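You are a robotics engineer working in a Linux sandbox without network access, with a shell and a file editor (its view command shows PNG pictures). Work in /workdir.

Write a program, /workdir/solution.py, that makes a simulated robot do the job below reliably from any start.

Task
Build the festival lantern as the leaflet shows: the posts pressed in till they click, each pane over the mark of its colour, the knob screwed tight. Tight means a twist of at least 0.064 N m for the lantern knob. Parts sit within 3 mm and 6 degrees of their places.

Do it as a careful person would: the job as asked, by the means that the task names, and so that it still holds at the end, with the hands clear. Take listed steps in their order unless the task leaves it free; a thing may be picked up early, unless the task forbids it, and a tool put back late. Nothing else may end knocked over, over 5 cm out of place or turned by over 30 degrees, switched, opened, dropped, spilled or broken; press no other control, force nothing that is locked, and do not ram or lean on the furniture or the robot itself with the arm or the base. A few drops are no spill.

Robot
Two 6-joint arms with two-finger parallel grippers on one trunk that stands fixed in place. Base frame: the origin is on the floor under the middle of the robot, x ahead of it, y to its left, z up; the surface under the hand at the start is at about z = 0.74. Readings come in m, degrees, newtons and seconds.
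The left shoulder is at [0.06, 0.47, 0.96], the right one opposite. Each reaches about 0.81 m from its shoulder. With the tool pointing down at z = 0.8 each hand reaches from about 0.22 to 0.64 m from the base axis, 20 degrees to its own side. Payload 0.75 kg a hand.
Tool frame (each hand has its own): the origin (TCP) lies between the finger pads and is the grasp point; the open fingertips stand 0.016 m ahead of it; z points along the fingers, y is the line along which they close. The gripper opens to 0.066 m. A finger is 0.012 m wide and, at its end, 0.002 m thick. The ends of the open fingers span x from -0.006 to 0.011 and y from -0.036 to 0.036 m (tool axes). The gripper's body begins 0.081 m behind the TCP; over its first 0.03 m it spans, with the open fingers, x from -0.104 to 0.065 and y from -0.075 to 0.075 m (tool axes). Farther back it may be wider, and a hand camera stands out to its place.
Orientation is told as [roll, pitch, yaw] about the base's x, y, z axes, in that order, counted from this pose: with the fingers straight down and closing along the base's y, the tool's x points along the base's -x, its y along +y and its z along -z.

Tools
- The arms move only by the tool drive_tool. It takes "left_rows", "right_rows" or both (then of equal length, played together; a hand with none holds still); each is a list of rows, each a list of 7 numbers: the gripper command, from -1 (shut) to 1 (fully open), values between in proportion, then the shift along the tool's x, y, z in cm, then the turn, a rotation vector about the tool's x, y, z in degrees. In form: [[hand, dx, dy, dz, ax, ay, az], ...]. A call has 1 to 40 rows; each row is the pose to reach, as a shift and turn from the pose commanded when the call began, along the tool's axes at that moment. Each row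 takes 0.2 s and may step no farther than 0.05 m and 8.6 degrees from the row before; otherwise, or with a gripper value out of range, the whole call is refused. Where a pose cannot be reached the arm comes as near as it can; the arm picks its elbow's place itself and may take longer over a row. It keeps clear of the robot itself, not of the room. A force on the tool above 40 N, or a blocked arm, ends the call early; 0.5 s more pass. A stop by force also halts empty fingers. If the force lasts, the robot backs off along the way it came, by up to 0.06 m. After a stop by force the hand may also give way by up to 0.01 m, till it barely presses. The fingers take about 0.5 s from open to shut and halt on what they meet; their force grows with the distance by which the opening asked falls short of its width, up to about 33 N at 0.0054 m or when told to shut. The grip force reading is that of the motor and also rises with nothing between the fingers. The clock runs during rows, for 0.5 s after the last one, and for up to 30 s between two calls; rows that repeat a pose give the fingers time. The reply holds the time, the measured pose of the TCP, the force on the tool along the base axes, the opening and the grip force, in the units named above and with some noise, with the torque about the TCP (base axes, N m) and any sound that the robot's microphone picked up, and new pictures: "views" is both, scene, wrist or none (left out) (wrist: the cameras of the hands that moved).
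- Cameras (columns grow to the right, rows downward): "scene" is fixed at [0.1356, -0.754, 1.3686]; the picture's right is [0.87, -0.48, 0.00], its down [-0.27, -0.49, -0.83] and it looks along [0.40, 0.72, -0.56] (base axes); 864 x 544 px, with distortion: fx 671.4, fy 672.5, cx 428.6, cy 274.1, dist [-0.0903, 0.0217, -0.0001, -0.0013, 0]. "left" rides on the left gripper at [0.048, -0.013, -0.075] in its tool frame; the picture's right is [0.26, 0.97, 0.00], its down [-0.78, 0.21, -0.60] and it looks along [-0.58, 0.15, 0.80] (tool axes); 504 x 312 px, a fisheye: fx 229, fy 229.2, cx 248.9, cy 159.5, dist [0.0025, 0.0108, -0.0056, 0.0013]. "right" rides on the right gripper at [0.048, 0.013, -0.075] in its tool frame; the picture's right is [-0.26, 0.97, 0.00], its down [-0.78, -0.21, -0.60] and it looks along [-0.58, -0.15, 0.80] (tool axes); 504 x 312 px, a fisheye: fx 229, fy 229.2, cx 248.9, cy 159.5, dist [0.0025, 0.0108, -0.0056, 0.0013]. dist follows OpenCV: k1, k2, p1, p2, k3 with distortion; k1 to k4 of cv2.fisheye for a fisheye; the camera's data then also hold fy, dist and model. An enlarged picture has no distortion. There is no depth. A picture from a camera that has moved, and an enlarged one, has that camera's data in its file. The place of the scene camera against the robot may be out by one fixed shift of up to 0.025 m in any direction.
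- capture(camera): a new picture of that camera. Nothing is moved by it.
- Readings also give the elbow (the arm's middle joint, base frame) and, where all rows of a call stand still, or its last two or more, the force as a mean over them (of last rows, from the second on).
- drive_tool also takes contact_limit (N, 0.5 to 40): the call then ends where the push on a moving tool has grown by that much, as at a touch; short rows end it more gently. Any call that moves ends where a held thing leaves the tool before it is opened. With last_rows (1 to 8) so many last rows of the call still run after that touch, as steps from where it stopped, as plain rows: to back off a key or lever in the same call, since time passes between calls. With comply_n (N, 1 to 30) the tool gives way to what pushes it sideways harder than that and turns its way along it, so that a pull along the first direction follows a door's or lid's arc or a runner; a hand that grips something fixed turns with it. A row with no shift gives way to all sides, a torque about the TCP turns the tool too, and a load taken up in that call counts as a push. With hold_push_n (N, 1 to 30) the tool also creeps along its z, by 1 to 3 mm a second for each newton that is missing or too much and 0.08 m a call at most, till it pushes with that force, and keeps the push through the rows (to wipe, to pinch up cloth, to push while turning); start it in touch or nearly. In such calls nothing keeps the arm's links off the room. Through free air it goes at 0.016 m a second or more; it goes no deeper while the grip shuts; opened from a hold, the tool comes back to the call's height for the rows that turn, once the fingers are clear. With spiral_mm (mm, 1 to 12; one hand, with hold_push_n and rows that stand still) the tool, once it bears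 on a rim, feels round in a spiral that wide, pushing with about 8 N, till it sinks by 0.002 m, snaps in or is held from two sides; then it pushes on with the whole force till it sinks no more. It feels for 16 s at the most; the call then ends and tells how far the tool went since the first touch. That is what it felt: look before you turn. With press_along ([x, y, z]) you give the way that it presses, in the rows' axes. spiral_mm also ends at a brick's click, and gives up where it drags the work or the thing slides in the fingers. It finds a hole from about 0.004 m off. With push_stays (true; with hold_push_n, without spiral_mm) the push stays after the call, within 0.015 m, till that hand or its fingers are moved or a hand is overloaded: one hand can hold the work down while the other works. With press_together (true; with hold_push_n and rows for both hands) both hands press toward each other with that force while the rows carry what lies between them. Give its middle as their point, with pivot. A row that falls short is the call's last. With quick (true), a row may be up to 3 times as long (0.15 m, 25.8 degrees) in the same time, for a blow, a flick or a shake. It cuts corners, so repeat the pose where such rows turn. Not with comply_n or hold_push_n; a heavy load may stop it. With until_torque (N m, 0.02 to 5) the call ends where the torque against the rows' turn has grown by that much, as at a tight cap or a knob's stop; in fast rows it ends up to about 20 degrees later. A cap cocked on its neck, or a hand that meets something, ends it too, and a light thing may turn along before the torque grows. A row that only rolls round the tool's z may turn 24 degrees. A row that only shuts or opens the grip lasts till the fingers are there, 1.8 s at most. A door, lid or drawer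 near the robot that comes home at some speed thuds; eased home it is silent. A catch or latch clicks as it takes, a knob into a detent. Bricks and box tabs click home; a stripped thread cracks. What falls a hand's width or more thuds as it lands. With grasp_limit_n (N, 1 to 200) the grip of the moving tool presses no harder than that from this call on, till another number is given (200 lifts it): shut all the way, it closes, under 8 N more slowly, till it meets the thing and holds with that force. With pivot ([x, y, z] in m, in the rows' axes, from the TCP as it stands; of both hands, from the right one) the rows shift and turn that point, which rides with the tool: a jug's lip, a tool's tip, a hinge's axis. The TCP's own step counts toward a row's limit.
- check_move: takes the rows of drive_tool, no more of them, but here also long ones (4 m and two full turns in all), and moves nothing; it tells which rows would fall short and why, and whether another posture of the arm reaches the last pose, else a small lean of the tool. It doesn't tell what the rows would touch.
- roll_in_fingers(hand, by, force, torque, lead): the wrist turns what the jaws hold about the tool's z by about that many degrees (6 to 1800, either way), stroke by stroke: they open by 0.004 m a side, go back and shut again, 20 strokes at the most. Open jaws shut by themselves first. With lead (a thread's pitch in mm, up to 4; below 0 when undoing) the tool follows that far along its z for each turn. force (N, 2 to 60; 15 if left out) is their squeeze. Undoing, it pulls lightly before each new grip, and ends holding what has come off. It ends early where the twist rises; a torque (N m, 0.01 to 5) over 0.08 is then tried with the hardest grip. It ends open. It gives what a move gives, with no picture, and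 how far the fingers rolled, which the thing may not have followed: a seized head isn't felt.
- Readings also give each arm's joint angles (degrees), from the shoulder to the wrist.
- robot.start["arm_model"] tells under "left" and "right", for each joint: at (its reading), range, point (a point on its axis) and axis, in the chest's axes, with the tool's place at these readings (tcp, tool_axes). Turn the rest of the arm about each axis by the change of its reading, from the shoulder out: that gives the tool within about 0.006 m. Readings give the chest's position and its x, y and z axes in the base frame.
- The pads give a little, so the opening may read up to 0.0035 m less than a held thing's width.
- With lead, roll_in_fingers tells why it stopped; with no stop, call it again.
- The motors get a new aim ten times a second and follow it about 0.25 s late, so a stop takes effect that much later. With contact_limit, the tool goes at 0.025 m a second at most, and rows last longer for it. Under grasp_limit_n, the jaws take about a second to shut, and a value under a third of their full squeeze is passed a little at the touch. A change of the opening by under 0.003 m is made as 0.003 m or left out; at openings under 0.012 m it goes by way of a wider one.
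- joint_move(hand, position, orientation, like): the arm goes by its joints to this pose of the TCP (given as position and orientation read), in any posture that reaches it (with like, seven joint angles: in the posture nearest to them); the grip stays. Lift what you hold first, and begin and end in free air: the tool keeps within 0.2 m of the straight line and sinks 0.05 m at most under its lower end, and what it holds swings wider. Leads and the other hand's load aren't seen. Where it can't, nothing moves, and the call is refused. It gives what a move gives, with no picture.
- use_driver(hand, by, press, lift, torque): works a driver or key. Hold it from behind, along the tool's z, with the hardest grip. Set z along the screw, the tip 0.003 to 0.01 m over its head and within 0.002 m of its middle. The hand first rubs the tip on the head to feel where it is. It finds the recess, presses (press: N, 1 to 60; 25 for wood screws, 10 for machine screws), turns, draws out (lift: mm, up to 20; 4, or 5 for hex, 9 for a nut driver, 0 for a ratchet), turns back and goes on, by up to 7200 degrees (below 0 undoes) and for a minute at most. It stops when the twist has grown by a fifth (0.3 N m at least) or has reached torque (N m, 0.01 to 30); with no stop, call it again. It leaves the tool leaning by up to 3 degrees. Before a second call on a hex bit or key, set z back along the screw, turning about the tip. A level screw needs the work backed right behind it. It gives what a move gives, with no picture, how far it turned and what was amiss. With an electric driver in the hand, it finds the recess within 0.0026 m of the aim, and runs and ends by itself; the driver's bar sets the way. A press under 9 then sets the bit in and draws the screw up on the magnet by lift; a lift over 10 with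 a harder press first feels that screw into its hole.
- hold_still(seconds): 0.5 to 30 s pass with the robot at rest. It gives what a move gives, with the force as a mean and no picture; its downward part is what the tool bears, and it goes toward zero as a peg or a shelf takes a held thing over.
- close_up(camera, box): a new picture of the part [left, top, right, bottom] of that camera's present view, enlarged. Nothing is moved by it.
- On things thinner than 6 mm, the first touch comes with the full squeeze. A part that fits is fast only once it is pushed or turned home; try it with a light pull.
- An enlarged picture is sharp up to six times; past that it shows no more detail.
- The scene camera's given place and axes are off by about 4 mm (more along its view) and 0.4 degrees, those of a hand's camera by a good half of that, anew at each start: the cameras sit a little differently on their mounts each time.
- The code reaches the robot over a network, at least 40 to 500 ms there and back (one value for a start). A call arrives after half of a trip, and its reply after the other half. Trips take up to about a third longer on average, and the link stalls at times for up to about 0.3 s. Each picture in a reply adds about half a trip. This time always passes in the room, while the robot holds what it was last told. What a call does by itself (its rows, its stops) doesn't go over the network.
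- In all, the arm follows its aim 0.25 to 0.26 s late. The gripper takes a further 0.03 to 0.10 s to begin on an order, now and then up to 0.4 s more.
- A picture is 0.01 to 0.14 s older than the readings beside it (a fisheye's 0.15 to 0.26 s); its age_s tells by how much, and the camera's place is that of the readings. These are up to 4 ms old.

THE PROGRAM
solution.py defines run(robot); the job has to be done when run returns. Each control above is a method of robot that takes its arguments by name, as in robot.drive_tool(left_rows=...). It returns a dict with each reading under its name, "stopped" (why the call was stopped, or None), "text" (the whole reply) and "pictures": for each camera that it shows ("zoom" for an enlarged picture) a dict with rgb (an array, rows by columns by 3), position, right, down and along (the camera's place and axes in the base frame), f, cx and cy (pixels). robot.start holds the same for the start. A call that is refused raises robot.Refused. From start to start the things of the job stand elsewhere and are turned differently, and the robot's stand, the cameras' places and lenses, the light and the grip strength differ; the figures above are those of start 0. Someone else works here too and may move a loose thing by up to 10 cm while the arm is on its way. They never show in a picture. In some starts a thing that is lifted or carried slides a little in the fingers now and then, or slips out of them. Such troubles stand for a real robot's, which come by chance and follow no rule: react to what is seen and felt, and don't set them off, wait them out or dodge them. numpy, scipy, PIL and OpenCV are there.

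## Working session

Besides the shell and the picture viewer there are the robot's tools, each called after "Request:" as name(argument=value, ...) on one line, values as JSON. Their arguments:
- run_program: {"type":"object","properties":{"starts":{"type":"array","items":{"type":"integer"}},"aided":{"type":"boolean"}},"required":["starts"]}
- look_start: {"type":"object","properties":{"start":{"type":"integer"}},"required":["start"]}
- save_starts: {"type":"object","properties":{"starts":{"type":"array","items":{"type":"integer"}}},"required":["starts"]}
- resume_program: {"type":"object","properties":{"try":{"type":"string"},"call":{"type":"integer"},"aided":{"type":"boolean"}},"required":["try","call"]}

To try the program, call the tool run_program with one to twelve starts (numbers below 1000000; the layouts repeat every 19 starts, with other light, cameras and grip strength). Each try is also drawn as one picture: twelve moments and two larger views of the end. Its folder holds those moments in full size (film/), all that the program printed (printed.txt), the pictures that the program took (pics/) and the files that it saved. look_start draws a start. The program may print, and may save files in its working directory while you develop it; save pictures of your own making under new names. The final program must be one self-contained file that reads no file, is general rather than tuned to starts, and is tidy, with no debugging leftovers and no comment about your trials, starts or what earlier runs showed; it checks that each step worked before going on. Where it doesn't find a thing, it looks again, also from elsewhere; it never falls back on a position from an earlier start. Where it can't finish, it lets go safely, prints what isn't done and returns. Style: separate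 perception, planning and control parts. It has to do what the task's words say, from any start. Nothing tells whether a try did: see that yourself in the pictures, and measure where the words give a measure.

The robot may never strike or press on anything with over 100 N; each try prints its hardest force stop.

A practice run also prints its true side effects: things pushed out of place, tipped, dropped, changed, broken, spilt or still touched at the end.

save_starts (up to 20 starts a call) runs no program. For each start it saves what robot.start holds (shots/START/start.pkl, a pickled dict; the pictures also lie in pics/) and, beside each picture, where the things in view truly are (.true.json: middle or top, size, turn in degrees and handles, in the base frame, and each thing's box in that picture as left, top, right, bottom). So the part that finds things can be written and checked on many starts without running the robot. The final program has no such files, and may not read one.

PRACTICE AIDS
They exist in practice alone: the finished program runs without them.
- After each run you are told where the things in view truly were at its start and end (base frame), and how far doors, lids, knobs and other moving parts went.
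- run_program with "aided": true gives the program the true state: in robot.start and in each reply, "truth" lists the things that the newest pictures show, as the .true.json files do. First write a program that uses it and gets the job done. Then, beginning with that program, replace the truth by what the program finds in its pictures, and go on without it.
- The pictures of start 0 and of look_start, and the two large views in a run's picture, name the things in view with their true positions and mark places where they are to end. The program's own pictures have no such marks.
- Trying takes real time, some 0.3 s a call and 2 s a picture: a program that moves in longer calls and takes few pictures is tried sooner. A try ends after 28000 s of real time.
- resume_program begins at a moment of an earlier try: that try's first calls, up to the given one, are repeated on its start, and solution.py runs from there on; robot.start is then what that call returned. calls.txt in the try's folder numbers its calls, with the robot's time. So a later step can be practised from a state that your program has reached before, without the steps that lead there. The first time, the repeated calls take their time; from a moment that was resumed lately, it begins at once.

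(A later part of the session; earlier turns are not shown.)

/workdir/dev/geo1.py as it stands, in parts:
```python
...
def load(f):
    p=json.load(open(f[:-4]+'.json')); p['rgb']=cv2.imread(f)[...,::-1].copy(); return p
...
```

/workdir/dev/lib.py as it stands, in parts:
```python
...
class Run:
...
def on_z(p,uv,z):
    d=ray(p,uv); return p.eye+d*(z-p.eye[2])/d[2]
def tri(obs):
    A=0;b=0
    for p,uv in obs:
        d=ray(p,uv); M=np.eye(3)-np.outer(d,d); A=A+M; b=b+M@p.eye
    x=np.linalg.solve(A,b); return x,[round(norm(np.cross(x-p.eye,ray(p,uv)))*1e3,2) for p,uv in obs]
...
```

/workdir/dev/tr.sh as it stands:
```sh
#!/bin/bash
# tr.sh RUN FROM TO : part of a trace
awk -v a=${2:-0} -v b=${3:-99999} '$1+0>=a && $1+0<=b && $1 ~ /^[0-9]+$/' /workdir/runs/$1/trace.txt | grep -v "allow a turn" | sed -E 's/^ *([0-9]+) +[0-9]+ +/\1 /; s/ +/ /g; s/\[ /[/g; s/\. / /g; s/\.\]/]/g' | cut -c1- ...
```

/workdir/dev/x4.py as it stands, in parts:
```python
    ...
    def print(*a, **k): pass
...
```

Request:
run_program(starts=[151,157,164,154,160,161], aided=true)

```text
start 151: the program ran to its end; ended at 1445 s after 819 calls; force stops 0; side effects: none; picture: runs/033_start151/film.png
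truly, at the start (base frame, m): lantern base middle [0.366, -0.164, 0.751], turned -58.0 degrees; electric candle middle [0.58, -0.4, 0.769], turned 96.0 degrees; pink lantern pane middle [0.388, 0.165, 0.796], turned -90.0 degrees; orange lantern pane middle [0.25, 0.165, 0.796], turned -90.0 degrees; teal lantern pane middle [0.434, 0.165, 0.796], turned -90.0 degrees; pink lantern pane middle [0.48, 0.165, 0.796], turned -90.0 degrees; orange lantern pane middle [0.342, 0.165, 0.796], turned -90.0 degrees; teal lantern pane middle [0.296, 0.165, 0.796], turned -90.0 degrees; lantern crown ring middle [0.312, -0.44, 0.757], turned -90.0 degrees; lantern dome middle [0.448, -0.44, 0.776], turned -90.0 degrees; lantern post middle [0.25, 0.045, 0.81], turned -90.0 degrees; lantern post middle [0.296, 0.045, 0.81], turned -90.0 degrees; lantern post middle [0.342, 0.045, 0.81], turned -90.0 degrees; lantern post middle [0.388, 0.045, 0.81], turned -90.0 degrees; lantern post middle [0.434, 0.045, 0.81], turned -90.0 degrees; lantern post middle [0.48, 0.045, 0.81], turned -90.0 degrees
truly, at the end (base frame, m): lantern base middle [0.285, -0.096, 0.751], turned 54.0 degrees; pink lantern pane middle [0.28, -0.149, 0.814], turned 174.0 degrees; orange lantern pane middle [0.329, -0.127, 0.814], turned 55.0 degrees; teal lantern pane middle [0.236, -0.117, 0.814], turned -66.0 degrees; pink lantern pane middle [0.29, -0.042, 0.814], turned -6.0 degrees; orange lantern pane middle [0.242, -0.064, 0.814], turned -126.0 degrees; teal lantern pane middle [0.334, -0.074, 0.814], turned 114.0 degrees; lantern crown ring middle [0.285, -0.096, 0.873], turned -66.0 degrees; lantern dome middle [0.284, -0.098, 0.904], turned 176.0 degrees; lantern post middle [0.26, -0.039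, 0.813], turned -65.0 degrees; lantern post middle [0.321, -0.045, 0.813], turned 54.0 degrees; lantern post middle [0.224, -0.09, 0.813], turned 115.0 degrees; lantern post middle [0.347, -0.102, 0.813], turned -5.0 degrees; lantern post middle [0.249, -0.146, 0.813], turned 55.0 degrees; lantern post middle [0.311, -0.152, 0.813], turned 55.0 degrees; lantern knob middle [0.284, -0.098, 0.938], turned 79.0 degrees
The lantern is built and its knob is tight.
left to do 0 ['77:the candle has left the fingers', '625:the knob has left the fingers', '658:stopped in row 14 (right hand): the held thing left the tool; the commanded pose is now the measured one']
real 1855 s pics 221 cpu 99

start 157: the program ran to its end; ended at 1330 s after 589 calls; force stops 0; side effects: none; picture: runs/033_start157/film.png
truly, at the start (base frame, m): lantern base middle [0.35, -0.199, 0.751], turned -19.0 degrees; electric candle middle [0.64, -0.401, 0.769], turned -81.0 degrees; pink lantern pane middle [0.405, 0.183, 0.796], turned -88.0 degrees; orange lantern pane middle [0.267, 0.178, 0.796], turned -88.0 degrees; teal lantern pane middle [0.451, 0.185, 0.796], turned -88.0 degrees; pink lantern pane middle [0.497, 0.186, 0.796], turned -88.0 degrees; orange lantern pane middle [0.359, 0.181, 0.796], turned -88.0 degrees; teal lantern pane middle [0.313, 0.18, 0.796], turned -88.0 degrees; lantern crown ring middle [0.312, -0.44, 0.757], turned -90.0 degrees; lantern dome middle [0.448, -0.44, 0.776], turned -90.0 degrees; lantern post middle [0.271, 0.058, 0.81], turned -88.0 degrees; lantern post middle [0.317, 0.06, 0.81], turned -88.0 degrees; lantern post middle [0.363, 0.061, 0.81], turned -88.0 degrees; lantern post middle [0.409, 0.063, 0.81], turned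 -88.0 degrees; lantern post middle [0.455, 0.065, 0.81], turned -88.0 degrees; lantern post middle [0.501, 0.066, 0.81], turned -88.0 degrees
truly, at the end (base frame, m): lantern base middle [0.289, -0.077, 0.751], turned -122.0 degrees; electric candle middle [0.289, -0.077, 0.783], turned 138.0 degrees; pink lantern pane middle [0.288, -0.131, 0.814], turned 177.0 degrees; orange lantern pane middle [0.335, -0.106, 0.814], turned 58.0 degrees; teal lantern pane middle [0.242, -0.102, 0.814], turned -62.0 degrees; pink lantern pane middle [0.291, -0.023, 0.814], turned -3.0 degrees; orange lantern pane middle [0.244, -0.048, 0.814], turned -123.0 degrees; teal lantern pane middle [0.337, -0.052, 0.814], turned 118.0 degrees; lantern crown ring middle [0.29, -0.077, 0.873], turned -62.0 degrees; lantern dome middle [0.448, -0.44, 0.776], turned -90.0 degrees; lantern post middle [0.26, -0.022, 0.813], turned -2.0 degrees; lantern post middle [0.227, -0.075, 0.813], turned 119.0 degrees; lantern post middle [0.322, -0.025, 0.813], turned 58.0 degrees; lantern post middle [0.256, -0.129, 0.813], turned 58.0 degrees; lantern post middle [0.351, -0.08, 0.813], turned -5.0 degrees; lantern post middle [0.318, -0.132, 0.813], turned 118.0 degrees
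Stopped at the ring: cannot find the base.
Not done: the ring, the dome, the knob, screwing the knob tight, clearing the hands
left to do 5 ['79:the candle has left the fingers', '530:the lantern is not where it was', '583:cannot find the base']
real 1569 s pics 162 cpu 226

start 164: the program ran to its end; ended at 1329 s after 772 calls; force stops 0; side effects: none; picture: runs/033_start164/film.png
truly, at the start (base frame, m): lantern base middle [0.454, -0.102, 0.751], turned -122.0 degrees; electric candle middle [0.678, -0.466, 0.769], turned 171.0 degrees; pink lantern pane middle [0.512, 0.212, 0.796], turned -90.0 degrees; orange lantern pane middle [0.374, 0.213, 0.796], turned -90.0 degrees; teal lantern pane middle [0.558, 0.212, 0.796], turned -90.0 degrees; pink lantern pane middle [0.604, 0.212, 0.796], turned -90.0 degrees; orange lantern pane middle [0.466, 0.213, 0.796], turned -90.0 degrees; teal lantern pane middle [0.42, 0.213, 0.796], turned -90.0 degrees; lantern crown ring middle [0.412, -0.39, 0.757], turned -90.0 degrees; lantern dome middle [0.548, -0.39, 0.776], turned -90.0 degrees; lantern post middle [0.373, 0.093, 0.81], turned -90.0 degrees; lantern post middle [0.419, 0.093, 0.81], turned -90.0 degrees; lantern post middle [0.465, 0.093, 0.81], turned -90.0 degrees; lantern post middle [0.511, 0.092, 0.81], turned -90.0 degrees; lantern post middle [0.557, 0.092, 0.81], turned -90.0 degrees; lantern post middle [0.603, 0.092, 0.81], turned -90.0 degrees
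truly, at the end (base frame, m): lantern base middle [0.341, -0.039, 0.751], turned 61.0 degrees; pink lantern pane middle [0.342, -0.093, 0.814], turned -179.0 degrees; orange lantern pane middle [0.388, -0.065, 0.814], turned 62.0 degrees; teal lantern pane middle [0.295, -0.067, 0.814], turned -59.0 degrees; pink lantern pane middle [0.339, 0.015, 0.814], turned 1.0 degrees; orange lantern pane middle [0.294, -0.013, 0.814], turned -119.0 degrees; teal lantern pane middle [0.387, -0.012, 0.814], turned 121.0 degrees; lantern crown ring middle [0.34, -0.04, 0.873], turned -59.0 degrees; lantern dome middle [0.339, -0.041, 0.904], turned -63.0 degrees; lantern post middle [0.309, 0.014, 0.813], turned -59.0 degrees; lantern post middle [0.279, -0.04, 0.813], turned 60.0 degrees; lantern post middle [0.371, 0.015, 0.813], turned 62.0 degrees; lantern post middle [0.311, -0.093, 0.813], turned 0.0 degrees; lantern post middle [0.403, -0.038, 0.813], turned 61.0 degrees; lantern post middle [0.373, -0.092, 0.813], turned 62.0 degrees; lantern knob middle [0.339, -0.041, 0.938], turned -116.0 degrees
The lantern is built and its knob is tight.
left to do 0 ['66:the lantern did not follow the hand', '100:the candle has left the fingers', '637:the knob has left the fingers', '695:the knob is not on the dome']
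real 1756 s pics 191 cpu 83

start 154: the program ran to its end; ended at 371 s after 190 calls; force stops 0; side effects: none; picture: runs/033_start154/film.png
truly, at the start (base frame, m): lantern base middle [0.372, -0.033, 0.751], turned -175.0 degrees; electric candle middle [0.586, -0.356, 0.769], turned -114.0 degrees; pink lantern pane middle [0.401, 0.279, 0.796], turned -85.0 degrees; orange lantern pane middle [0.263, 0.266, 0.796], turned -85.0 degrees; teal lantern pane middle [0.446, 0.284, 0.796], turned -85.0 degrees; pink lantern pane middle [0.492, 0.288, 0.796], turned -85.0 degrees; orange lantern pane middle [0.355, 0.275, 0.796], turned -85.0 degrees; teal lantern pane middle [0.309, 0.271, 0.796], turned -85.0 degrees; lantern crown ring middle [0.312, -0.34, 0.757], turned -90.0 degrees; lantern dome middle [0.448, -0.34, 0.776], turned -90.0 degrees; lantern post middle [0.274, 0.147, 0.81], turned -85.0 degrees; lantern post middle [0.32, 0.151, 0.81], turned -85.0 degrees; lantern post middle [0.366, 0.156, 0.81], turned -85.0 degrees; lantern post middle [0.412, 0.16, 0.81], turned -85.0 degrees; lantern post middle [0.458, 0.164, 0.81], turned -85.0 degrees; lantern post middle [0.503, 0.169, 0.81], turned -85.0 degrees
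truly, at the end (base frame, m): lantern base middle [0.316, -0.017, 0.751], turned -155.0 degrees; electric candle middle [0.316, -0.017, 0.784], turned -50.0 degrees; pink lantern pane middle [0.396, 0.316, 0.796], turned -82.0 degrees; orange lantern pane middle [0.263, 0.266, 0.796], turned -85.0 degrees; teal lantern pane middle [0.442, 0.326, 0.796], turned -82.0 degrees; pink lantern pane middle [0.491, 0.335, 0.796], turned -87.0 degrees; orange lantern pane middle [0.352, 0.307, 0.796], turned -84.0 degrees; teal lantern pane middle [0.295, 0.415, 0.765], turned -174.0 degrees; lantern crown ring middle [0.311, -0.34, 0.757], turned -90.0 degrees; lantern dome middle [0.447, -0.339, 0.776], turned -90.0 degrees; lantern post middle [0.276, 0.211, 0.771], turned 96.0 degrees; lantern post middle [0.34, 0.242, 0.774], turned 12.0 degrees; lantern knob middle [0.443, -0.442, 0.758], turned -55.0 degrees; blue roof tray middle [0.364, -0.34, 0.746], turned -89.0 degrees; teal t-shirt middle [0.611, -0.602, 0.772], its own corners (two of the hem, then the upper outer ends) [[0.615, -0.681, 0.741], [0.607, -0.609, 0.741], [0.709, -0.553, 0.741], [0.534, -0.657, 0.741]], the middle of its top edge [0.633, -0.518, 0.745], 20% lying open; blue post tray middle [0.382, 0.232, 0.753], turned -85.0 degrees
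Stopped at a post: cannot find the rack.
Not done: a post, pressing a post in, a post, pressing a post in, a post, pressing a post in, a post, pressing a post in, a post, pressing a post in, a post, pressing a post in, a pane, a pane, a pane, a pane, a pane, a pane, the ring, the dome, the knob, screwing the knob tight, clearing the hands
left to do 23 ['79:the candle has left the fingers', '149:the post is not where it was', '184:cannot find the rack']
real 462 s pics 80 cpu 99

start 160: the program ran to its end; ended at 1324 s after 769 calls; force stops 0; side effects: none; picture: runs/033_start160/film.png
truly, at the start (base frame, m): lantern base middle [0.404, 0.092, 0.751], turned 29.0 degrees; electric candle middle [0.666, -0.153, 0.769], turned -180.0 degrees; pink lantern pane middle [0.45, 0.416, 0.796], turned -89.0 degrees; orange lantern pane middle [0.312, 0.414, 0.796], turned -89.0 degrees; teal lantern pane middle [0.496, 0.417, 0.796], turned -89.0 degrees; pink lantern pane middle [0.542, 0.418, 0.796], turned -89.0 degrees; orange lantern pane middle [0.404, 0.416, 0.796], turned -89.0 degrees; teal lantern pane middle [0.358, 0.415, 0.796], turned -89.0 degrees; lantern crown ring middle [0.362, -0.19, 0.757], turned -90.0 degrees; lantern dome middle [0.376, -0.371, 0.772], turned -40.0 degrees; lantern post middle [0.314, 0.294, 0.81], turned -89.0 degrees; lantern post middle [0.36, 0.295, 0.81], turned -89.0 degrees; lantern post middle [0.406, 0.296, 0.81], turned -89.0 degrees; lantern post middle [0.452, 0.297, 0.81], turned -89.0 degrees; lantern post middle [0.498, 0.297, 0.81], turned -89.0 degrees; lantern post middle [0.544, 0.298, 0.81], turned -89.0 degrees
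truly, at the end (base frame, m): lantern base middle [0.294, 0.025, 0.751], turned -156.0 degrees; electric candle middle [0.294, 0.025, 0.784], turned -55.0 degrees; pink lantern pane middle [0.263, -0.019, 0.814], turned 145.0 degrees; orange lantern pane middle [0.316, -0.025, 0.814], turned -156.0 degrees; teal lantern pane middle [0.241, 0.03, 0.814], turned -96.0 degrees; pink lantern pane middle [0.326, 0.068, 0.814], turned -36.0 degrees; orange lantern pane middle [0.272, 0.074, 0.814], turned 24.0 degrees; teal lantern pane middle [0.348, 0.019, 0.814], turned 85.0 degrees; lantern crown ring middle [0.294, 0.024, 0.873], turned -36.0 degrees; lantern dome middle [0.293, 0.023, 0.904], turned -44.0 degrees; lantern post middle [0.244, 0.061, 0.813], turned 24.0 degrees; lantern post middle [0.3, 0.086, 0.813], turned 25.0 degrees; lantern post middle [0.351, 0.05, 0.813], turned 23.0 degrees; lantern post middle [0.238, -0.001, 0.813], turned 24.0 degrees; lantern post middle [0.344, -0.012, 0.813], turned 24.0 degrees; lantern post middle [0.288, -0.037, 0.813], turned 24.0 degrees
The lantern is built and its knob is tight.
left to do 0 ['83:the candle is not in the fingers', '587:the knob has left the fingers', '635:the fingers cannot get at the knob']
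real 1755 s pics 196 cpu 93

start 161: the program ran to its end; ended at 1292 s after 815 calls; force stops 0; side effects: none; picture: runs/033_start161/film.png
truly, at the start (base frame, m): lantern base middle [0.282, -0.071, 0.751], turned 20.0 degrees; electric candle middle [0.483, -0.266, 0.769], turned 124.0 degrees; pink lantern pane middle [0.361, 0.22, 0.796], turned -92.0 degrees; orange lantern pane middle [0.223, 0.225, 0.796], turned -92.0 degrees; teal lantern pane middle [0.407, 0.218, 0.796], turned -92.0 degrees; pink lantern pane middle [0.453, 0.216, 0.796], turned -92.0 degrees; orange lantern pane middle [0.315, 0.222, 0.796], turned -92.0 degrees; teal lantern pane middle [0.269, 0.224, 0.796], turned -92.0 degrees; lantern crown ring middle [0.262, -0.39, 0.757], turned -90.0 degrees; lantern dome middle [0.398, -0.39, 0.776], turned -90.0 degrees; lantern post middle [0.218, 0.105, 0.81], turned -92.0 degrees; lantern post middle [0.264, 0.104, 0.81], turned -92.0 degrees; lantern post middle [0.31, 0.102, 0.81], turned -92.0 degrees; lantern post middle [0.356, 0.1, 0.81], turned -92.0 degrees; lantern post middle [0.402, 0.098, 0.81], turned -92.0 degrees; lantern post middle [0.448, 0.096, 0.81], turned -92.0 degrees
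truly, at the end (base frame, m): lantern base middle [0.292, -0.044, 0.751], turned -162.0 degrees; electric candle middle [0.292, -0.044, 0.783], turned -128.0 degrees; pink lantern pane middle [0.256, -0.084, 0.814], turned 138.0 degrees; orange lantern pane middle [0.309, -0.095, 0.814], turned -161.0 degrees; teal lantern pane middle [0.239, -0.033, 0.814], turned -102.0 degrees; pink lantern pane middle [0.328, -0.003, 0.814], turned -42.0 degrees; orange lantern pane middle [0.275, 0.007, 0.814], turned 18.0 degrees; teal lantern pane middle [0.345, -0.055, 0.814], turned 79.0 degrees; lantern crown ring middle [0.292, -0.045, 0.873], turned -42.0 degrees; lantern dome middle [0.293, -0.046, 0.904], turned -46.0 degrees; lantern post middle [0.246, -0.003, 0.813], turned 19.0 degrees; lantern post middle [0.305, 0.017, 0.813], turned 18.0 degrees; lantern post middle [0.233, -0.063, 0.813], turned 22.0 degrees; lantern post middle [0.28, -0.105, 0.813], turned 19.0 degrees; lantern post middle [0.339, -0.085, 0.813], turned 78.0 degrees; lantern knob middle [0.293, -0.046, 0.938], turned 11.0 degrees
The lantern is built and its knob is tight.
left to do 0 ['79:the candle has left the fingers', '646:the knob has left the fingers', '671:the knob is not where it was']
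real 1695 s pics 208 cpu 91
```

```bash
cd /workdir; W=150 dev/tr.sh 033_start154 76 156 | grep -v "fit#.*candle pic.*share 0.[0-4]" | grep -v "^[0-9]* creep\|settle\|sink\|move_fing" | head -120
```

```text
77 INJECT drop candle [574.6 -360.5 775.1]
79 > put_in right candle
79 > line_up right candle
79 RAISE Upset the candle has left the fingers
79 > take_stock
82 go [265.3 -109.6 951.8] [60 7 103 0 60 -1]
83 fit#46 base pic 83 share 0.40 n 117 [-0.4 0.3 0.8 0.1 -0 0 ] at [318.4 -18.1 763.8]
83 > search right
84 go [264.5 -112.6 1044.6] [60 10 81 0 88 -1]
85 > recognise right base
85 fit#47 base pic 85 share 0.34 n 108 [0.3 -0.7 0.6 -0 0 0.8] at [318.3 -18.7 762.6]
85 fit#48 base pic 85 share 0.19 n 47 [0.6 0.4 0.9 0 -0 -0.8] at [252.6 -119.6 762.9]
85 fit#49 base pic 85 share 0.17 n 54 [-1.8 -1.7 -0.2 0 -0 1.9] at [325.2 -37.7 761.8]
85 < recognise False
86 go [245.7 -333 1043.5] [36 -25 119 0 86 -1]
87 > recognise right base
87 fit#50 base pic 87 share 0.15 n 36 [-3 2 -1.9 0 0 1.5] at [477 -544 760.1]
87 fit#51 base pic 87 share 0.15 n 40 [-2.6 1.1 -1.1 -0 0 0.3] at [468.4 -562.9 760.9]
87 < recognise False
88 go [424.7 -254 1042.6] [30 13 77 0 90 -1]
89 > recognise right base
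89 fit#52 base pic 89 share 0.29 n 70 [2.8 -3.9 -0.5 0.1 0.1 -4.2] at [317.8 -15.9 761.5]
89 < recognise False
90 go [395.2 -478.1 1041.8] [-2 -5 100 0 85 -1]
91 > recognise right base
91 fit#53 base pic 91 share 0.17 n 33 [0.5 1.3 0.2 0 -0 -1.8] at [708.5 -700.7 762.2]
91 fit#54 base pic 91 share 0.17 n 52 [1.6 -0.1 -0.2 0 0 3.4] at [517.6 -513.1 761.8]
91 < recognise False
92 go [313.2 -136.6 1043.4] [52 12 79 0 89 -1]
93 > recognise right base
93 fit#55 base pic 93 share 0.44 n 117 [0.1 -0.3 0.7 0 0 0.9] at [318.1 -18.3 762.7]
93 fit#56 base pic 93 share 0.13 n 27 [-0.2 0.2 -0.2 -0 0 0.3] at [740.8 -524.8 761.8]
93 fit#57 base pic 93 share 0.15 n 32 [-0.3 -2.7 -0.2 -0 0 -1.4] at [269.7 -128.7 761.8]
94 fit#58 base pic 94 share 0.49 n 124 [-0 0.6 1.5 0.1 -0 0.1] at [318.1 -17.7 764.2]
94 < recognise False
95 go [197.8 -513.4 1043 ] [-19 -41 129 0 92 -1]
96 > recognise right base
96 fit#59 base pic 96 share 0.20 n 34 [2.6 1.9 1.7 -0 0 -1.6] at [740.6 -511.1 763.7]
96 < recognise False
97 go [345.9 -94.6 979.5] [52 24 74 0 82 -58]
98 > recognise right base
98 fit#60 base pic 98 share 0.26 n 79 [3.8 -3.8 0.6 0 0 -5.1] at [318.8 -18.8 762.6]
98 < recognise False
99 go [326.4 -350.9 979 ] [24 -10 119 0 72 -63]
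100 > recognise right base
100 fit#61 base pic 100 share 0.45 n 122 [-0.8 0.9 0.5 0 -0.1 0.5] at [320.2 -17.1 762.5]
100 fit#62 base pic 100 share 0.19 n 34 [-3.5 0.2 0.1 0 0 -1.5] at [254.5 -116.8 762.1]
100 fit#63 base pic 100 share 0.18 n 49 [-0.1 -0.7 -0.6 -0 0 -2.1] at [311.9 -0.7 761.4]
101 fit#64 base pic 101 share 0.56 n 150 [-0.7 -0.8 2.4 0 -0.2 0.4] at [319.5 -17.9 764.9]
101 < recognise True
101 > find_part right candle
102 go [295.9 -63.7 904 ] [60 21 95 0 55 -1]
102 > sits_right right candle
103 < sits_right False
104 go [341.4 -65.5 903.9] [51 28 82 10 66 -68]
104 > sits_right right candle
105 < sits_right False
106 go [268.2 -22.9 904.8] [68 28 82 -10 66 66]
106 > sits_right right candle
107 < sits_right False
107 > search right
108 go [266.8 -382.9 1042.7] [23 -25 119 0 86 -1]
109 > recognise right tray
109 fit#68 tray pic 109 share 0.88 n 110 [-0.7 -1.2 2.9 0.1 -0.2 0.5] at [365.3 -340.2 742.9]
109 fit#69 tray pic 109 share 0.60 n 60 [-0.3 4.1 -0.6 -0.1 0.1 0.6] at [344.7 -313.9 739.4]
109 fit#70 tray pic 109 share 0.58 n 62 [2.9 -1.1 2.9 0.2 -0.3 0.4] at [398.9 -340.1 742.9]
110 fit#71 tray pic 110 share 0.86 n 103 [2.6 3 -2.6 -0.8 -0 0 ] at [367.9 -337.2 740.2]
110 < recognise True
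110 > search right
111 go [468 -383.9 1043.4] [12 11 80 0 89 -1]
113 fit#72 candle pic 113 share 0.71 n 62 [-2.5 -0.4 2 0 1.5 0.8] at [567.5 -363.4 742 ]
114 go [510.5 -374.6 873.3] [12 22 100 0 48 -1]
116 go [543.8 -420.3 869.7] [2 30 87 11 60 -70]
118 go [522.1 -322.1 869.1] [21 30 87 -10 60 69]
119 fit#88 candle pic 113 share 0.72 n 62 [-0.6 -0 2.2 0 1.5 0.6] at [567.5 -363.4 742.2]
119 fit#89 candle pic 115 share 0.83 n 77 [-1.5 -1 4.8 0.2 0.9 2.6] at [566.6 -364.3 744.8]
119 fit#90 candle pic 117 share 0.77 n 71 [-0.8 -0.4 3.3 -0.4 0.3 0.1] at [567.3 -363.8 743.3]
119 fit#91 candle pic 119 share 0.85 n 79 [-1.3 -0.7 4.8 0.7 0.1 1.7] at [566.8 -364.1 744.8]
119 > set_candle
119 > mount right candle
119 > take right candle
119 > approach right candle 0.0620 0.0470
120 go [569 -363.5 843.3] [12 32 90 -3 43 12]
121 fit#152 candle pic 121 share 0.90 n 79 [0.1 -0.4 -0.1 -0.4 -0.1 -0 ] at [566.9 -364.4 744.7]
123 > close_in right
125 > pick_up right candle 0.0250
127 > put_in right candle
127 > line_up right candle
128 fit#153 candle pic 128 share 0.84 n 63 [-0 -0.8 0.4 -0.4 -0.5 0.5] at [566.5 -364.8 770.5]
129 go [318.6 -16.2 838.1] [59 33 89 3 44 -7]
130 fit#154 base pic 130 share 0.89 n 164 [-1.4 0.7 -1.5 -0.2 0.1 0.5] at [318.1 -17.2 763.4]
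131 fit#155 candle pic 131 share 0.89 n 69 [-1.2 -3.2 -0.7 -5.8 2.5 0.1] at [317.6 -20.3 794.5]
133 > lower right candle
133 > enter right candle
139 < enter True
141 bear_down 3 at [317.9 -16.8 800.4] F [-0.4 -1.4 3.1] op 36.4
142 press clicks 0 calls 2
142 > is_down right candle 0.0030
142 height 0.4
142 height 0.4
142 < is_down True
142 < lower True
145 > check_seated right candle
146 fit#156 base pic 146 share 0.71 n 185 [-0.2 0.2 -0.2 -0 0.1 0 ] at [317.9 -17 763.2]
146 > sits_right right candle
146 fit#157 candle pic 146 share 0.78 n 52 [0.1 0 1.8 -0.2 -0.3 0 ] at [318 -17 758]
146 < sits_right True
146 CKPT the candle
146 > set_post
146 > mount left post
146 > park right
147 go [358.9 -518.5 1043.4] [-10 -10 106 0 84 -0]
147 > take left post
147 > approach left post 0.0380 0.0540
148 go [278.1 143.9 918 ] [62 9 110 -13 57 70]
149 fit#158 post pic 149 share 0.33 n 85 [-0.5 -5.6 -0.2 0.5 -0.1 0.2] at [274.9 141 761.9]
149 RAISE Upset the post is not where it was
149 > take_stock
151 go [271.6 71.5 957.9] [62 14 94 -0 63 -4]
152 fit#159 base pic 152 share 0.67 n 194 [-0.1 -0.2 1.1 0.1 -0 0.1] at [317.8 -17.2 764.3]
```

View /workdir/runs/033_start154/film.png

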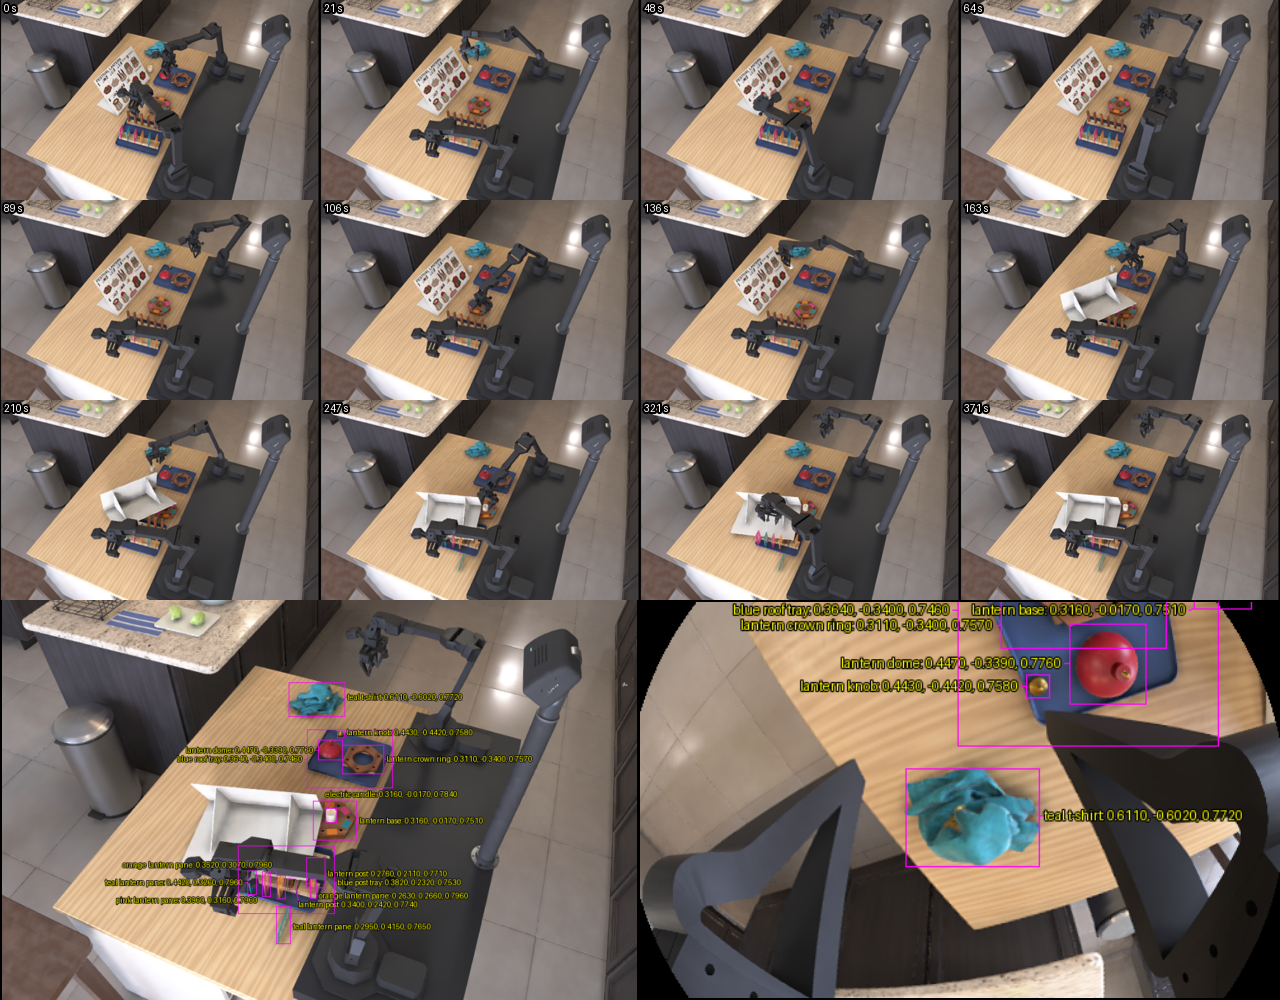

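```bash
cd /workdir && W=150 dev/tr.sh 033_start154 74 82 | head -20; python3 - <<'P'
import json,glob
for i in range(19):
    d={}
    for f in glob.glob(f'/workdir/shots/{i}/pics/*.true.json')+glob.glob(f'/workdir/shots/{i}/*.true.json'):
        j=json.load(open(f)); j=j if isinstance(j,list) else j.get('things',j)
        for t in j: d[t['name']]=t
    if i==0: print(list(d)); print([v for k,v in d.items() if 'leaf' in k])
    print(i,[(k[:14],[round(x,2) for x in v.get('middle',v.get('top'))[:2]],v.get('turn',v.get('turned')),[round(x,2) for x in v.get('size',[])]) for k,v in d.items() if not any(w in k for w in ('pane','post','ring','dome','knob','base','table'))])
P
```

```text
74 sink [-0.6 -0 -1.4] F [-2 -0.1 1.7]
74 > pick_up right candle 0.0250
75 move_fingers op 36.2 f 33
76 creep 6 miss [0.5 -0.1 -0.3 0 0.1 0.1] F [1.9 0.6 -2.1] op 36.2
77 creep 6 miss [0.3 -0 -2.5 -0.1 -0.1 -0.2] F [-7.9 -2.2 -0.6] op 36.2
77 INJECT drop candle [574.6 -360.5 775.1]
78 move_fingers op 44.2 f 0
79 move_fingers op 0.0 f 24
79 > put_in right candle
79 > line_up right candle
79 RAISE Upset the candle has left the fingers
79 > take_stock
80 move_fingers op 20.1 f 0
81 creep 2 miss [1.3 0.5 -0.4 -0 -0.2 0.2] F [3.4 0 -0.9] op 20.1
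82 go [265.3 -109.6 951.8] [60 7 103 0 60 -1]
['lantern base', 'electric candle', 'pink lantern pane', 'orange lantern pane', 'teal lantern pane', 'lantern crown ring', 'lantern dome', 'lantern post']
[]Traceback (most recent call last):
  File "<stdin>", line 8, in <module>
TypeError: 'NoneType' object is not subscriptable
```

```bash
cd /workdir && cat dev/mont.py; ls runs/033_start154/pics | head -50 | tr '\n' ' '; python3 dev/mont.py tmp/a.png 5 400 shots/{0,1,2,3,4,5,6,7,8,9,10,11,12,13,14,15,16,17,18}/pics/*scene.png; W=150 dev/tr.sh 033_start154 68 74 | grep -v creep
```

```text
import sys,glob,cv2,numpy as np,os
# mont.py out cols cell files...
out,cols,cell=sys.argv[1],int(sys.argv[2]),int(sys.argv[3]); fs=sys.argv[4:]
ims=[]
for f in fs:
    im=cv2.imread(f); s=cell/max(im.shape[:2]); im=cv2.resize(im,None,fx=s,fy=s,interpolation=cv2.INTER_AREA if s<1 else cv2.INTER_CUBIC)
    cv2.putText(im,os.path.basename(f)[:-4],(3,14),0,.5,(0,255,0),1); ims.append(im)
rows=[]
for i in range(0,len(ims),cols):
    g=ims[i:i+cols]; h=max(a.shape[0] for a in g)
    r=np.hstack([np.pad(a,((0,h-a.shape[0]),(0,cell-a.shape[1]),(0,0))) for a in g]); rows.append(np.pad(r,((0,0),(0,cols*cell-r.shape[1]),(0,0))))
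cv2.imwrite(out,np.vstack(rows))
000_left.json 000_left.png 000_right.json 000_right.png 000_scene.json 000_scene.png 004_right.json 004_right.png 007_right.json 007_right.png 008_zoom.json 008_zoom.png 011_right.json 011_right.png 012_zoom.json 012_zoom.png 014_right.json 014_right.png 015_zoom.json 015_zoom.png 019_right.json 019_right.png 020_zoom.json 020_zoom.png 022_right.json 022_right.png 023_zoom.json 023_zoom.png 028_left.json 028_left.png 029_zoom.json 029_zoom.png 032_left.json 032_left.png 033_zoom.json 033_zoom.png 035_left.json 035_left.png 037_zoom.json 037_zoom.png 040_left.json 040_left.png 041_zoom.json 041_zoom.png 044_left.json 044_left.png 045_zoom.json 045_zoom.png 048_left.json 048_left.png 68 fit#45 candle pic 68 share 0.91 n 80 [-2.6 -0 4.2 0 0.6 0 ] at [588 -355.5 745.2]
70 > close_in right
73 settle miss 0.27 calls 3 wl -0.23 q [11 40 85 4 40 -12]
74 sink [-0.6 -0 -1.4] F [-2 -0.1 1.7]
74 > pick_up right candle 0.0250
```

View /workdir/tmp/a.png

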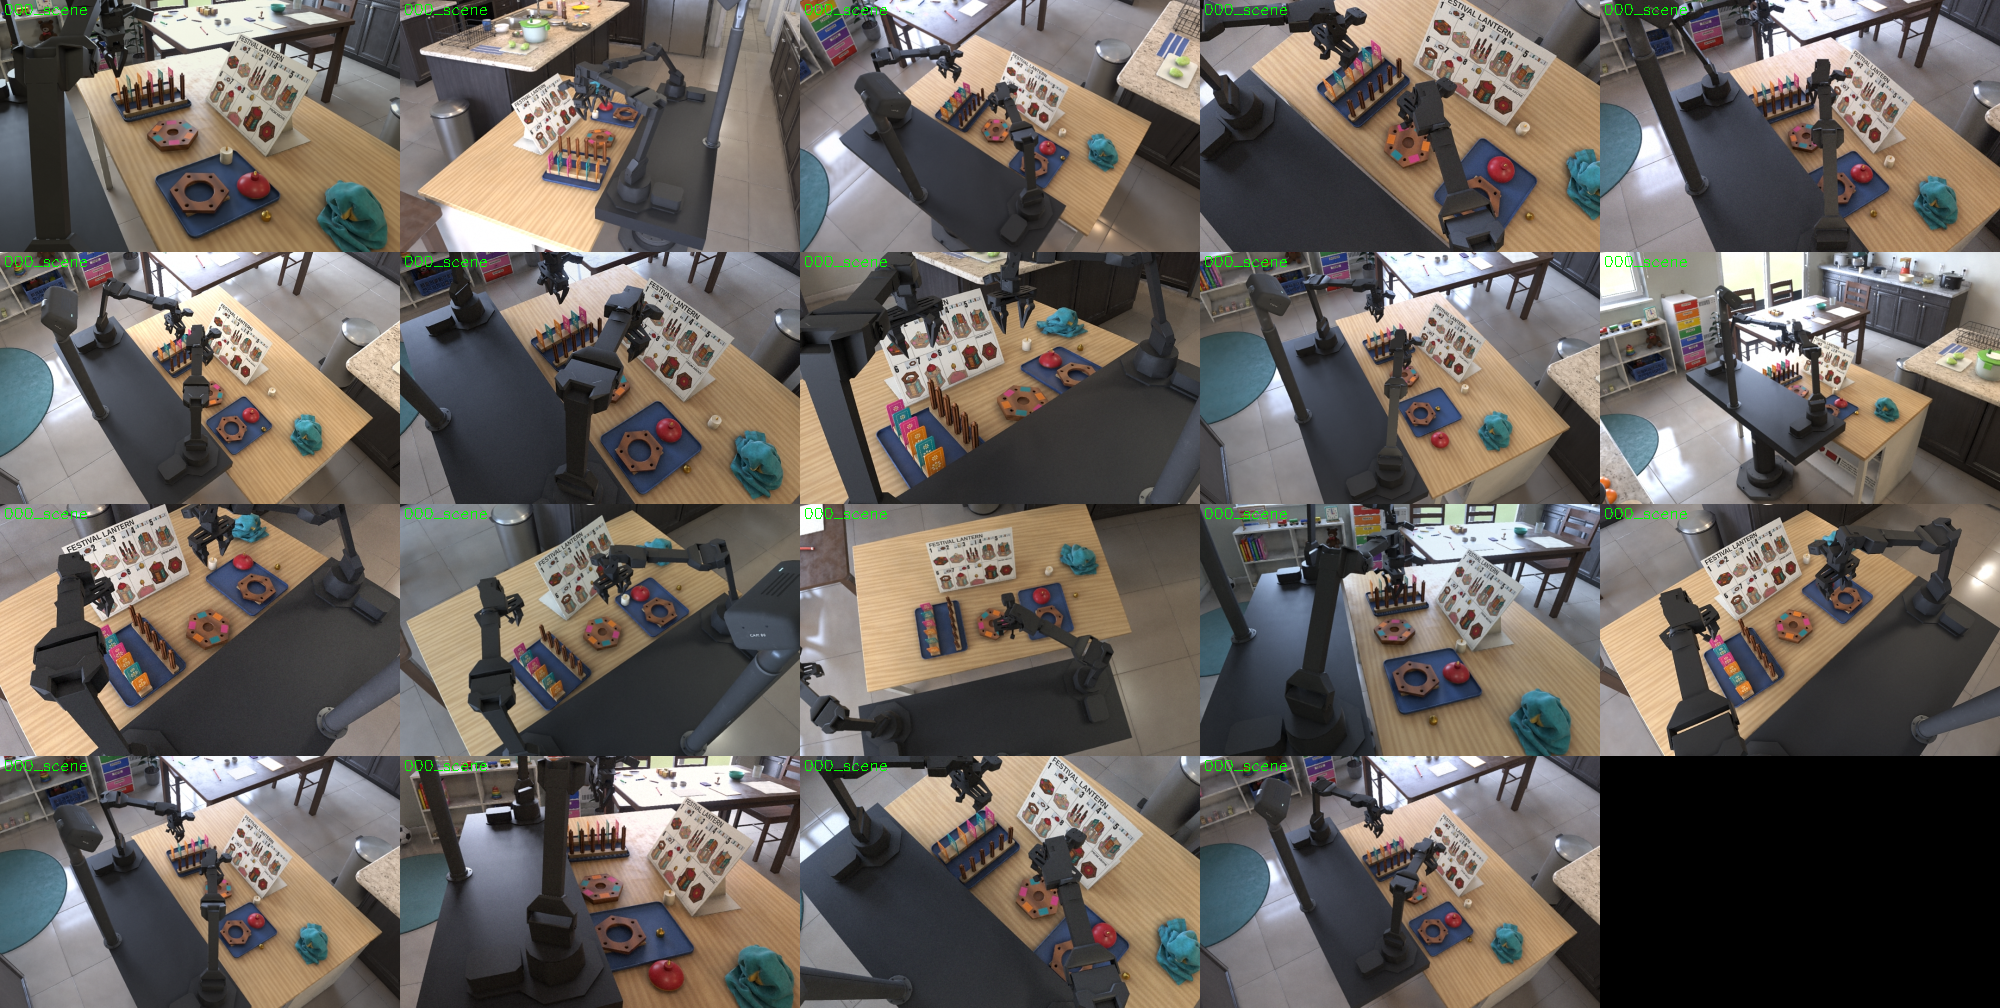

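```bash
cd /workdir && python3 dev/mont.py tmp/a.png 4 504 $(ls runs/033_start154/pics/*_{right,left}.png | sort | sed -n 3,18p)
```

```text
(no output)
```

View /workdir/tmp/a.png

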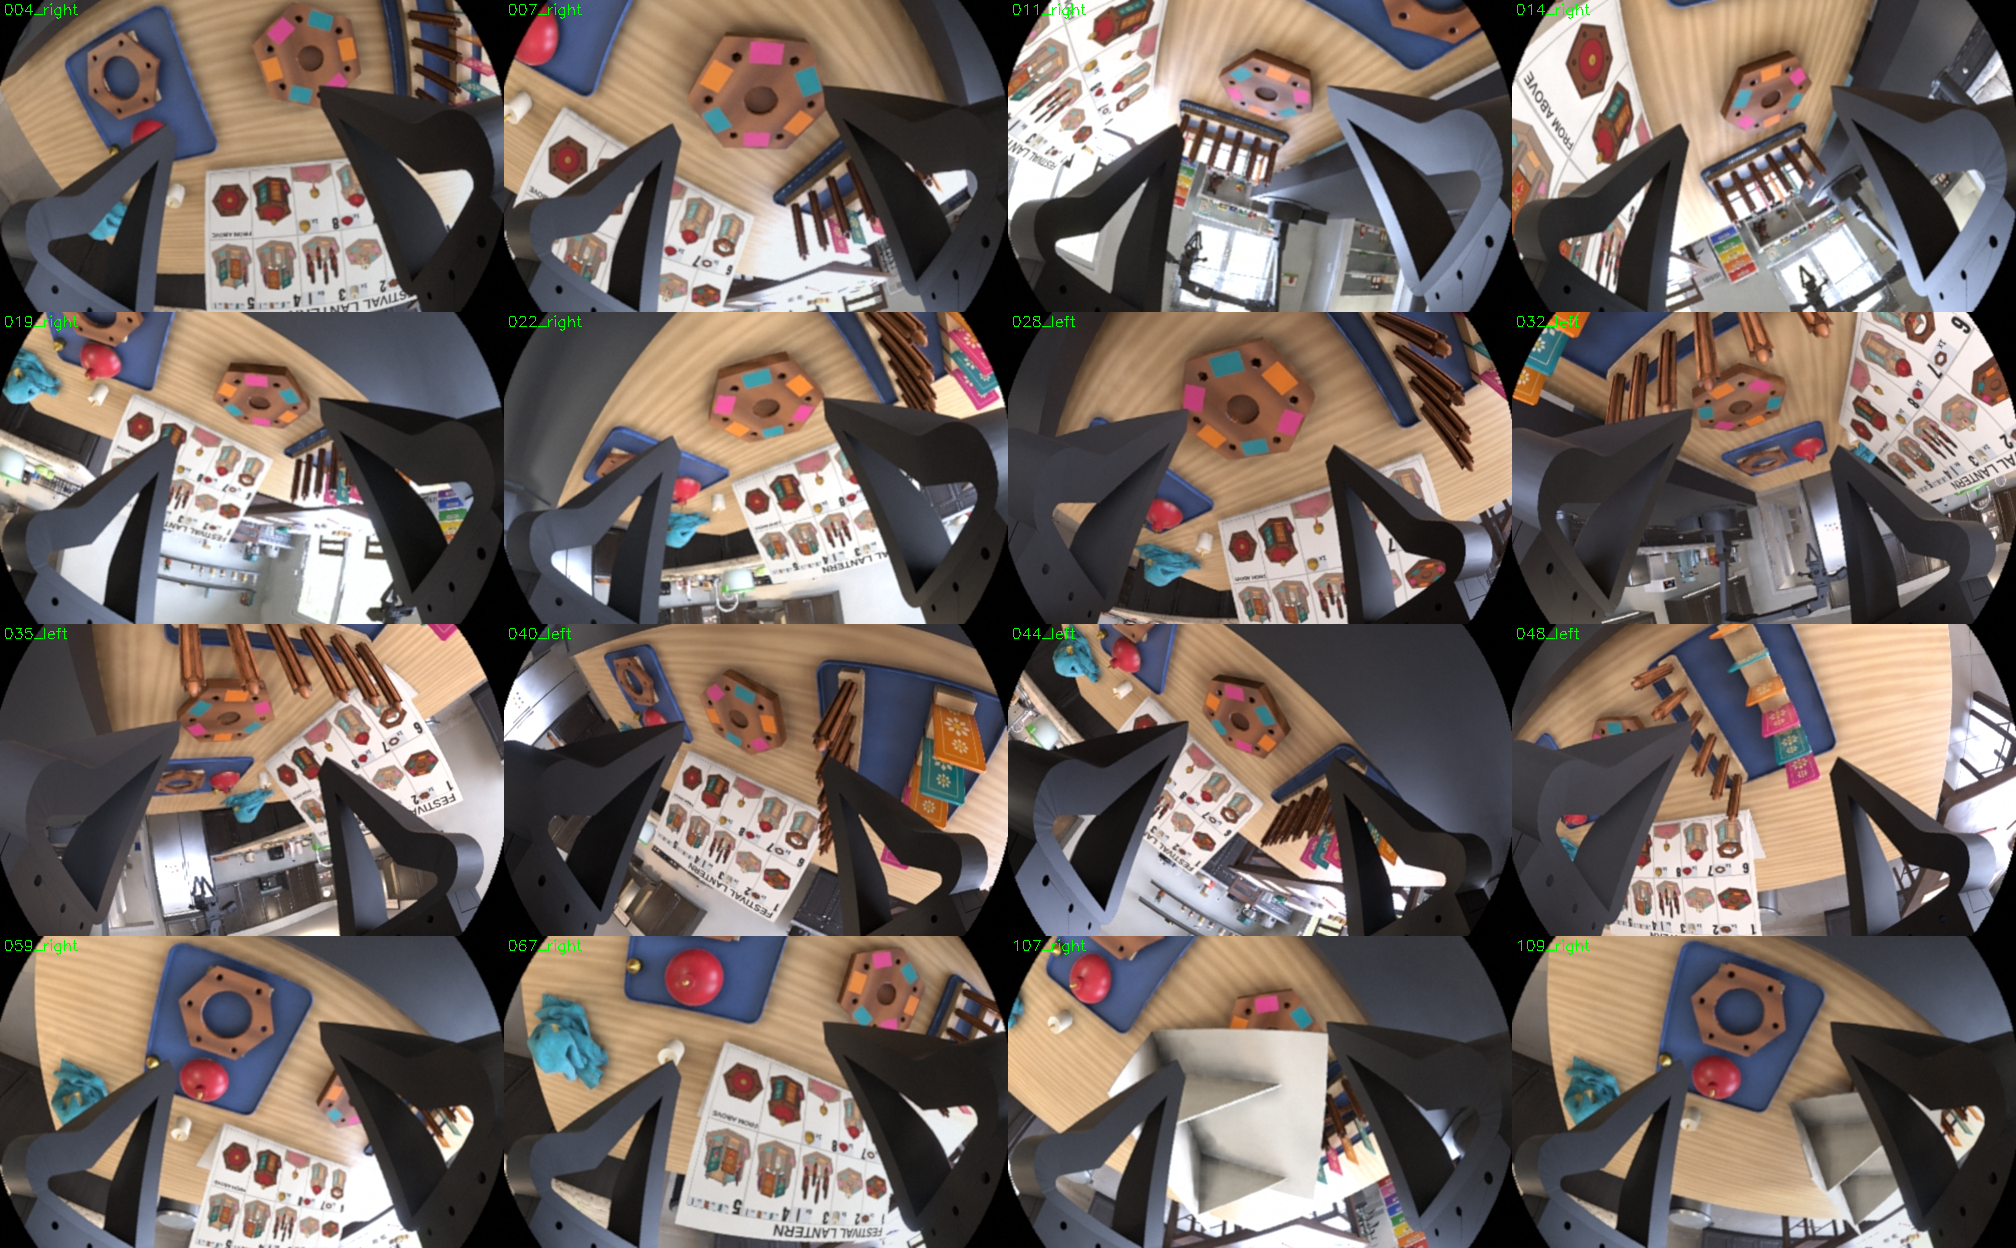

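```bash
cd /workdir/dev && cat > t_leaf.py <<'P'
from lib import *
r=Run('033_start154',recal=True); P=r.pic
np.set_printoptions(precision=3)
print('BR',tri([(P(67),(221,105)),(P(59),(222,187)),(P(40),(179,128)),(P(28),(209,206))]))
print('TR',tri([(P(67),(172,288)),(P(40),(131,231))]))
print('BL',tri([(P(48),(239,186)),(P(28),(413,143))]))
print('TL',tri([(P(40),(274,301)),(P(35),(463,175))]))
print('foot',on_z(P(48),(254,234),.742),on_z(P(59),(196,228),.742))
P
python3 t_leaf.py; sed -n 1,94p src/b_shapes.py
```

```text
BR (array([ 0.545, -0.27 ,  0.752]), [np.float64(3.48), np.float64(3.63), np.float64(10.06), np.float64(11.49)])
TR (array([ 0.636, -0.272,  1.049]), [np.float64(20.72), np.float64(20.72)])
BL (array([0.615, 0.151, 0.74 ]), [np.float64(1.83), np.float64(1.83)])
TL (array([0.703, 0.146, 1.006]), [np.float64(1.71), np.float64(1.71)])
foot [0.802 0.123 0.742] [ 0.739 -0.292  0.742]
# ======================================================================================
# The shapes of the things
# ======================================================================================

TABLE = 0.74
WORK_AREA = np.array([(0.12, -0.72), (0.8, 0.6)])
TABLE_SAMPLES = box(np.arange(0.25, 0.7, 0.015), np.arange(-0.65, 0.45, 0.015), [TABLE])
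TRAY_FLOOR = 4 * MM
BASE_HEIGHT = 22 * MM
SOCKET_CIRCLE = 62 * MM
PEG, POST_BODY, POST_TOP = 13 * MM, 106 * MM, 116 * MM
RING_HEIGHT = 11 * MM
RECESS, SPIGOT, NECK_TOP, THREAD_TOP = 7 * MM, 6 * MM, 53 * MM, 60 * MM
RACK_PITCH = 46 * MM
TRAY_INSIDE = np.array([133, 113]) * MM
RACK_MIDDLE = np.array([2.5 * RACK_PITCH, 0.05, 0.04])
PANE_COLOURS = ("pink", "orange", "teal")
MARK_COLOURS = PANE_COLOURS * 2

# The colours of the things under even light.
PAINT = {
    "pink": (205, 75, 145), "orange": (235, 130, 55), "teal": (45, 140, 150), "red": (190, 40, 50),
    "wood": (150, 95, 70), "gold": (160, 115, 30), "table": (195, 160, 125),
}
# How paints of little colour differ from the table (see tints_of), and how much that varies.
PLAIN_PAINT = {
    "table": ((0, 0, -0.05), (0.07, 0.07, 0.3)), "wood": ((0.16, -0.02, -0.37), (0.06, 0.08, 0.25)),
    "wax": ((-0.15, 0.16, 0.2), (0.07, 0.08, 0.35)), "brass": ((-0.03, -0.45, -0.3), (0.12, 0.2, 0.5)),
    "blue": ((-0.35, 0.5, -0.6), (0.12, 0.15, 0.35)), "dark": ((0.2, 0.05, -1.5), (0.22, 0.2, 0.5)),
}


def contrast(left, right):
    """The way in which the colour changes across an edge, from its right to its left."""
    return unit(np.log(np.array(PAINT[left], float) / PAINT[right]))


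class Shape:
    """Convex solids, and the edges by which a camera can place them.

    outlined are those solids whose silhouettes show; lines are (points, tangents) or
    (points, tangents, contrast) of edges that are fixed on the thing.
    """

    def __init__(self, solids=(), outlined=(), lines=(), step=2 * MM):
        self.outlined = [Solid(corners) for corners in outlined]
        self.solids = [Solid(corners) for corners in solids] + self.outlined
        self.lines, self.step = list(lines), step
        self.hull = Solid(np.vstack([solid.corners for solid in self.solids]))
        self.corners = self.hull.corners

    def cloud(self):
        """Points all over the surface."""
        return thin_out(np.vstack([solid.surface(5 * MM) for solid in self.solids]), 6 * MM)

    def edges(self, eye):
        """Points, tangents and contrasts of the edges that the thing does not hide itself."""
        parts = self.lines + [solid.silhouette(eye, self.step) for solid in self.outlined]
        points, tangents = (np.vstack([part[i] for part in parts]) for i in (0, 1))
        tints = np.vstack([np.tile(part[2] if len(part) > 2 else np.zeros(3), (len(part[0]), 1)) for part in parts])
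        shown = ~self.hides(eye, points, -0.15 * MM)
        return points[shown], tangents[shown], tints[shown]

    def hides(self, eye, points, margin):
        hidden = np.zeros(len(points), bool)
        near = np.flatnonzero(self.hull.hides(eye, points, max(margin, 0)))
        if len(near):
            for solid in self.solids:
                hidden[near] |= solid.hides(eye, points[near], margin)
        return hidden


class Group:
    """Several shapes, each with its pose, that a camera places as one."""

    def __init__(self, members):
        self.members = members
        self.corners = np.vstack([apply(pose, shape.corners) for shape, pose in members])

    def edges(self, eye):
        parts = []
        for shape, pose in self.members:
            points, tangents, tints = shape.edges(apply(inv(pose), eye))
            points = apply(pose, points)
            shown = np.ones(len(points), bool)
            for other, place in self.members:
                if place is not pose:
                    shown &= ~other.hides(apply(inv(place), eye), apply(inv(place), points), -0.15 * MM)
            parts.append((points[shown], tangents[shown] @ pose[:3, :3].T, tints[shown]))
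        return tuple(np.vstack(part) for part in zip(*parts))


def round_edge(radius, z, middle=(0, 0, 0), step=3 * MM):
```

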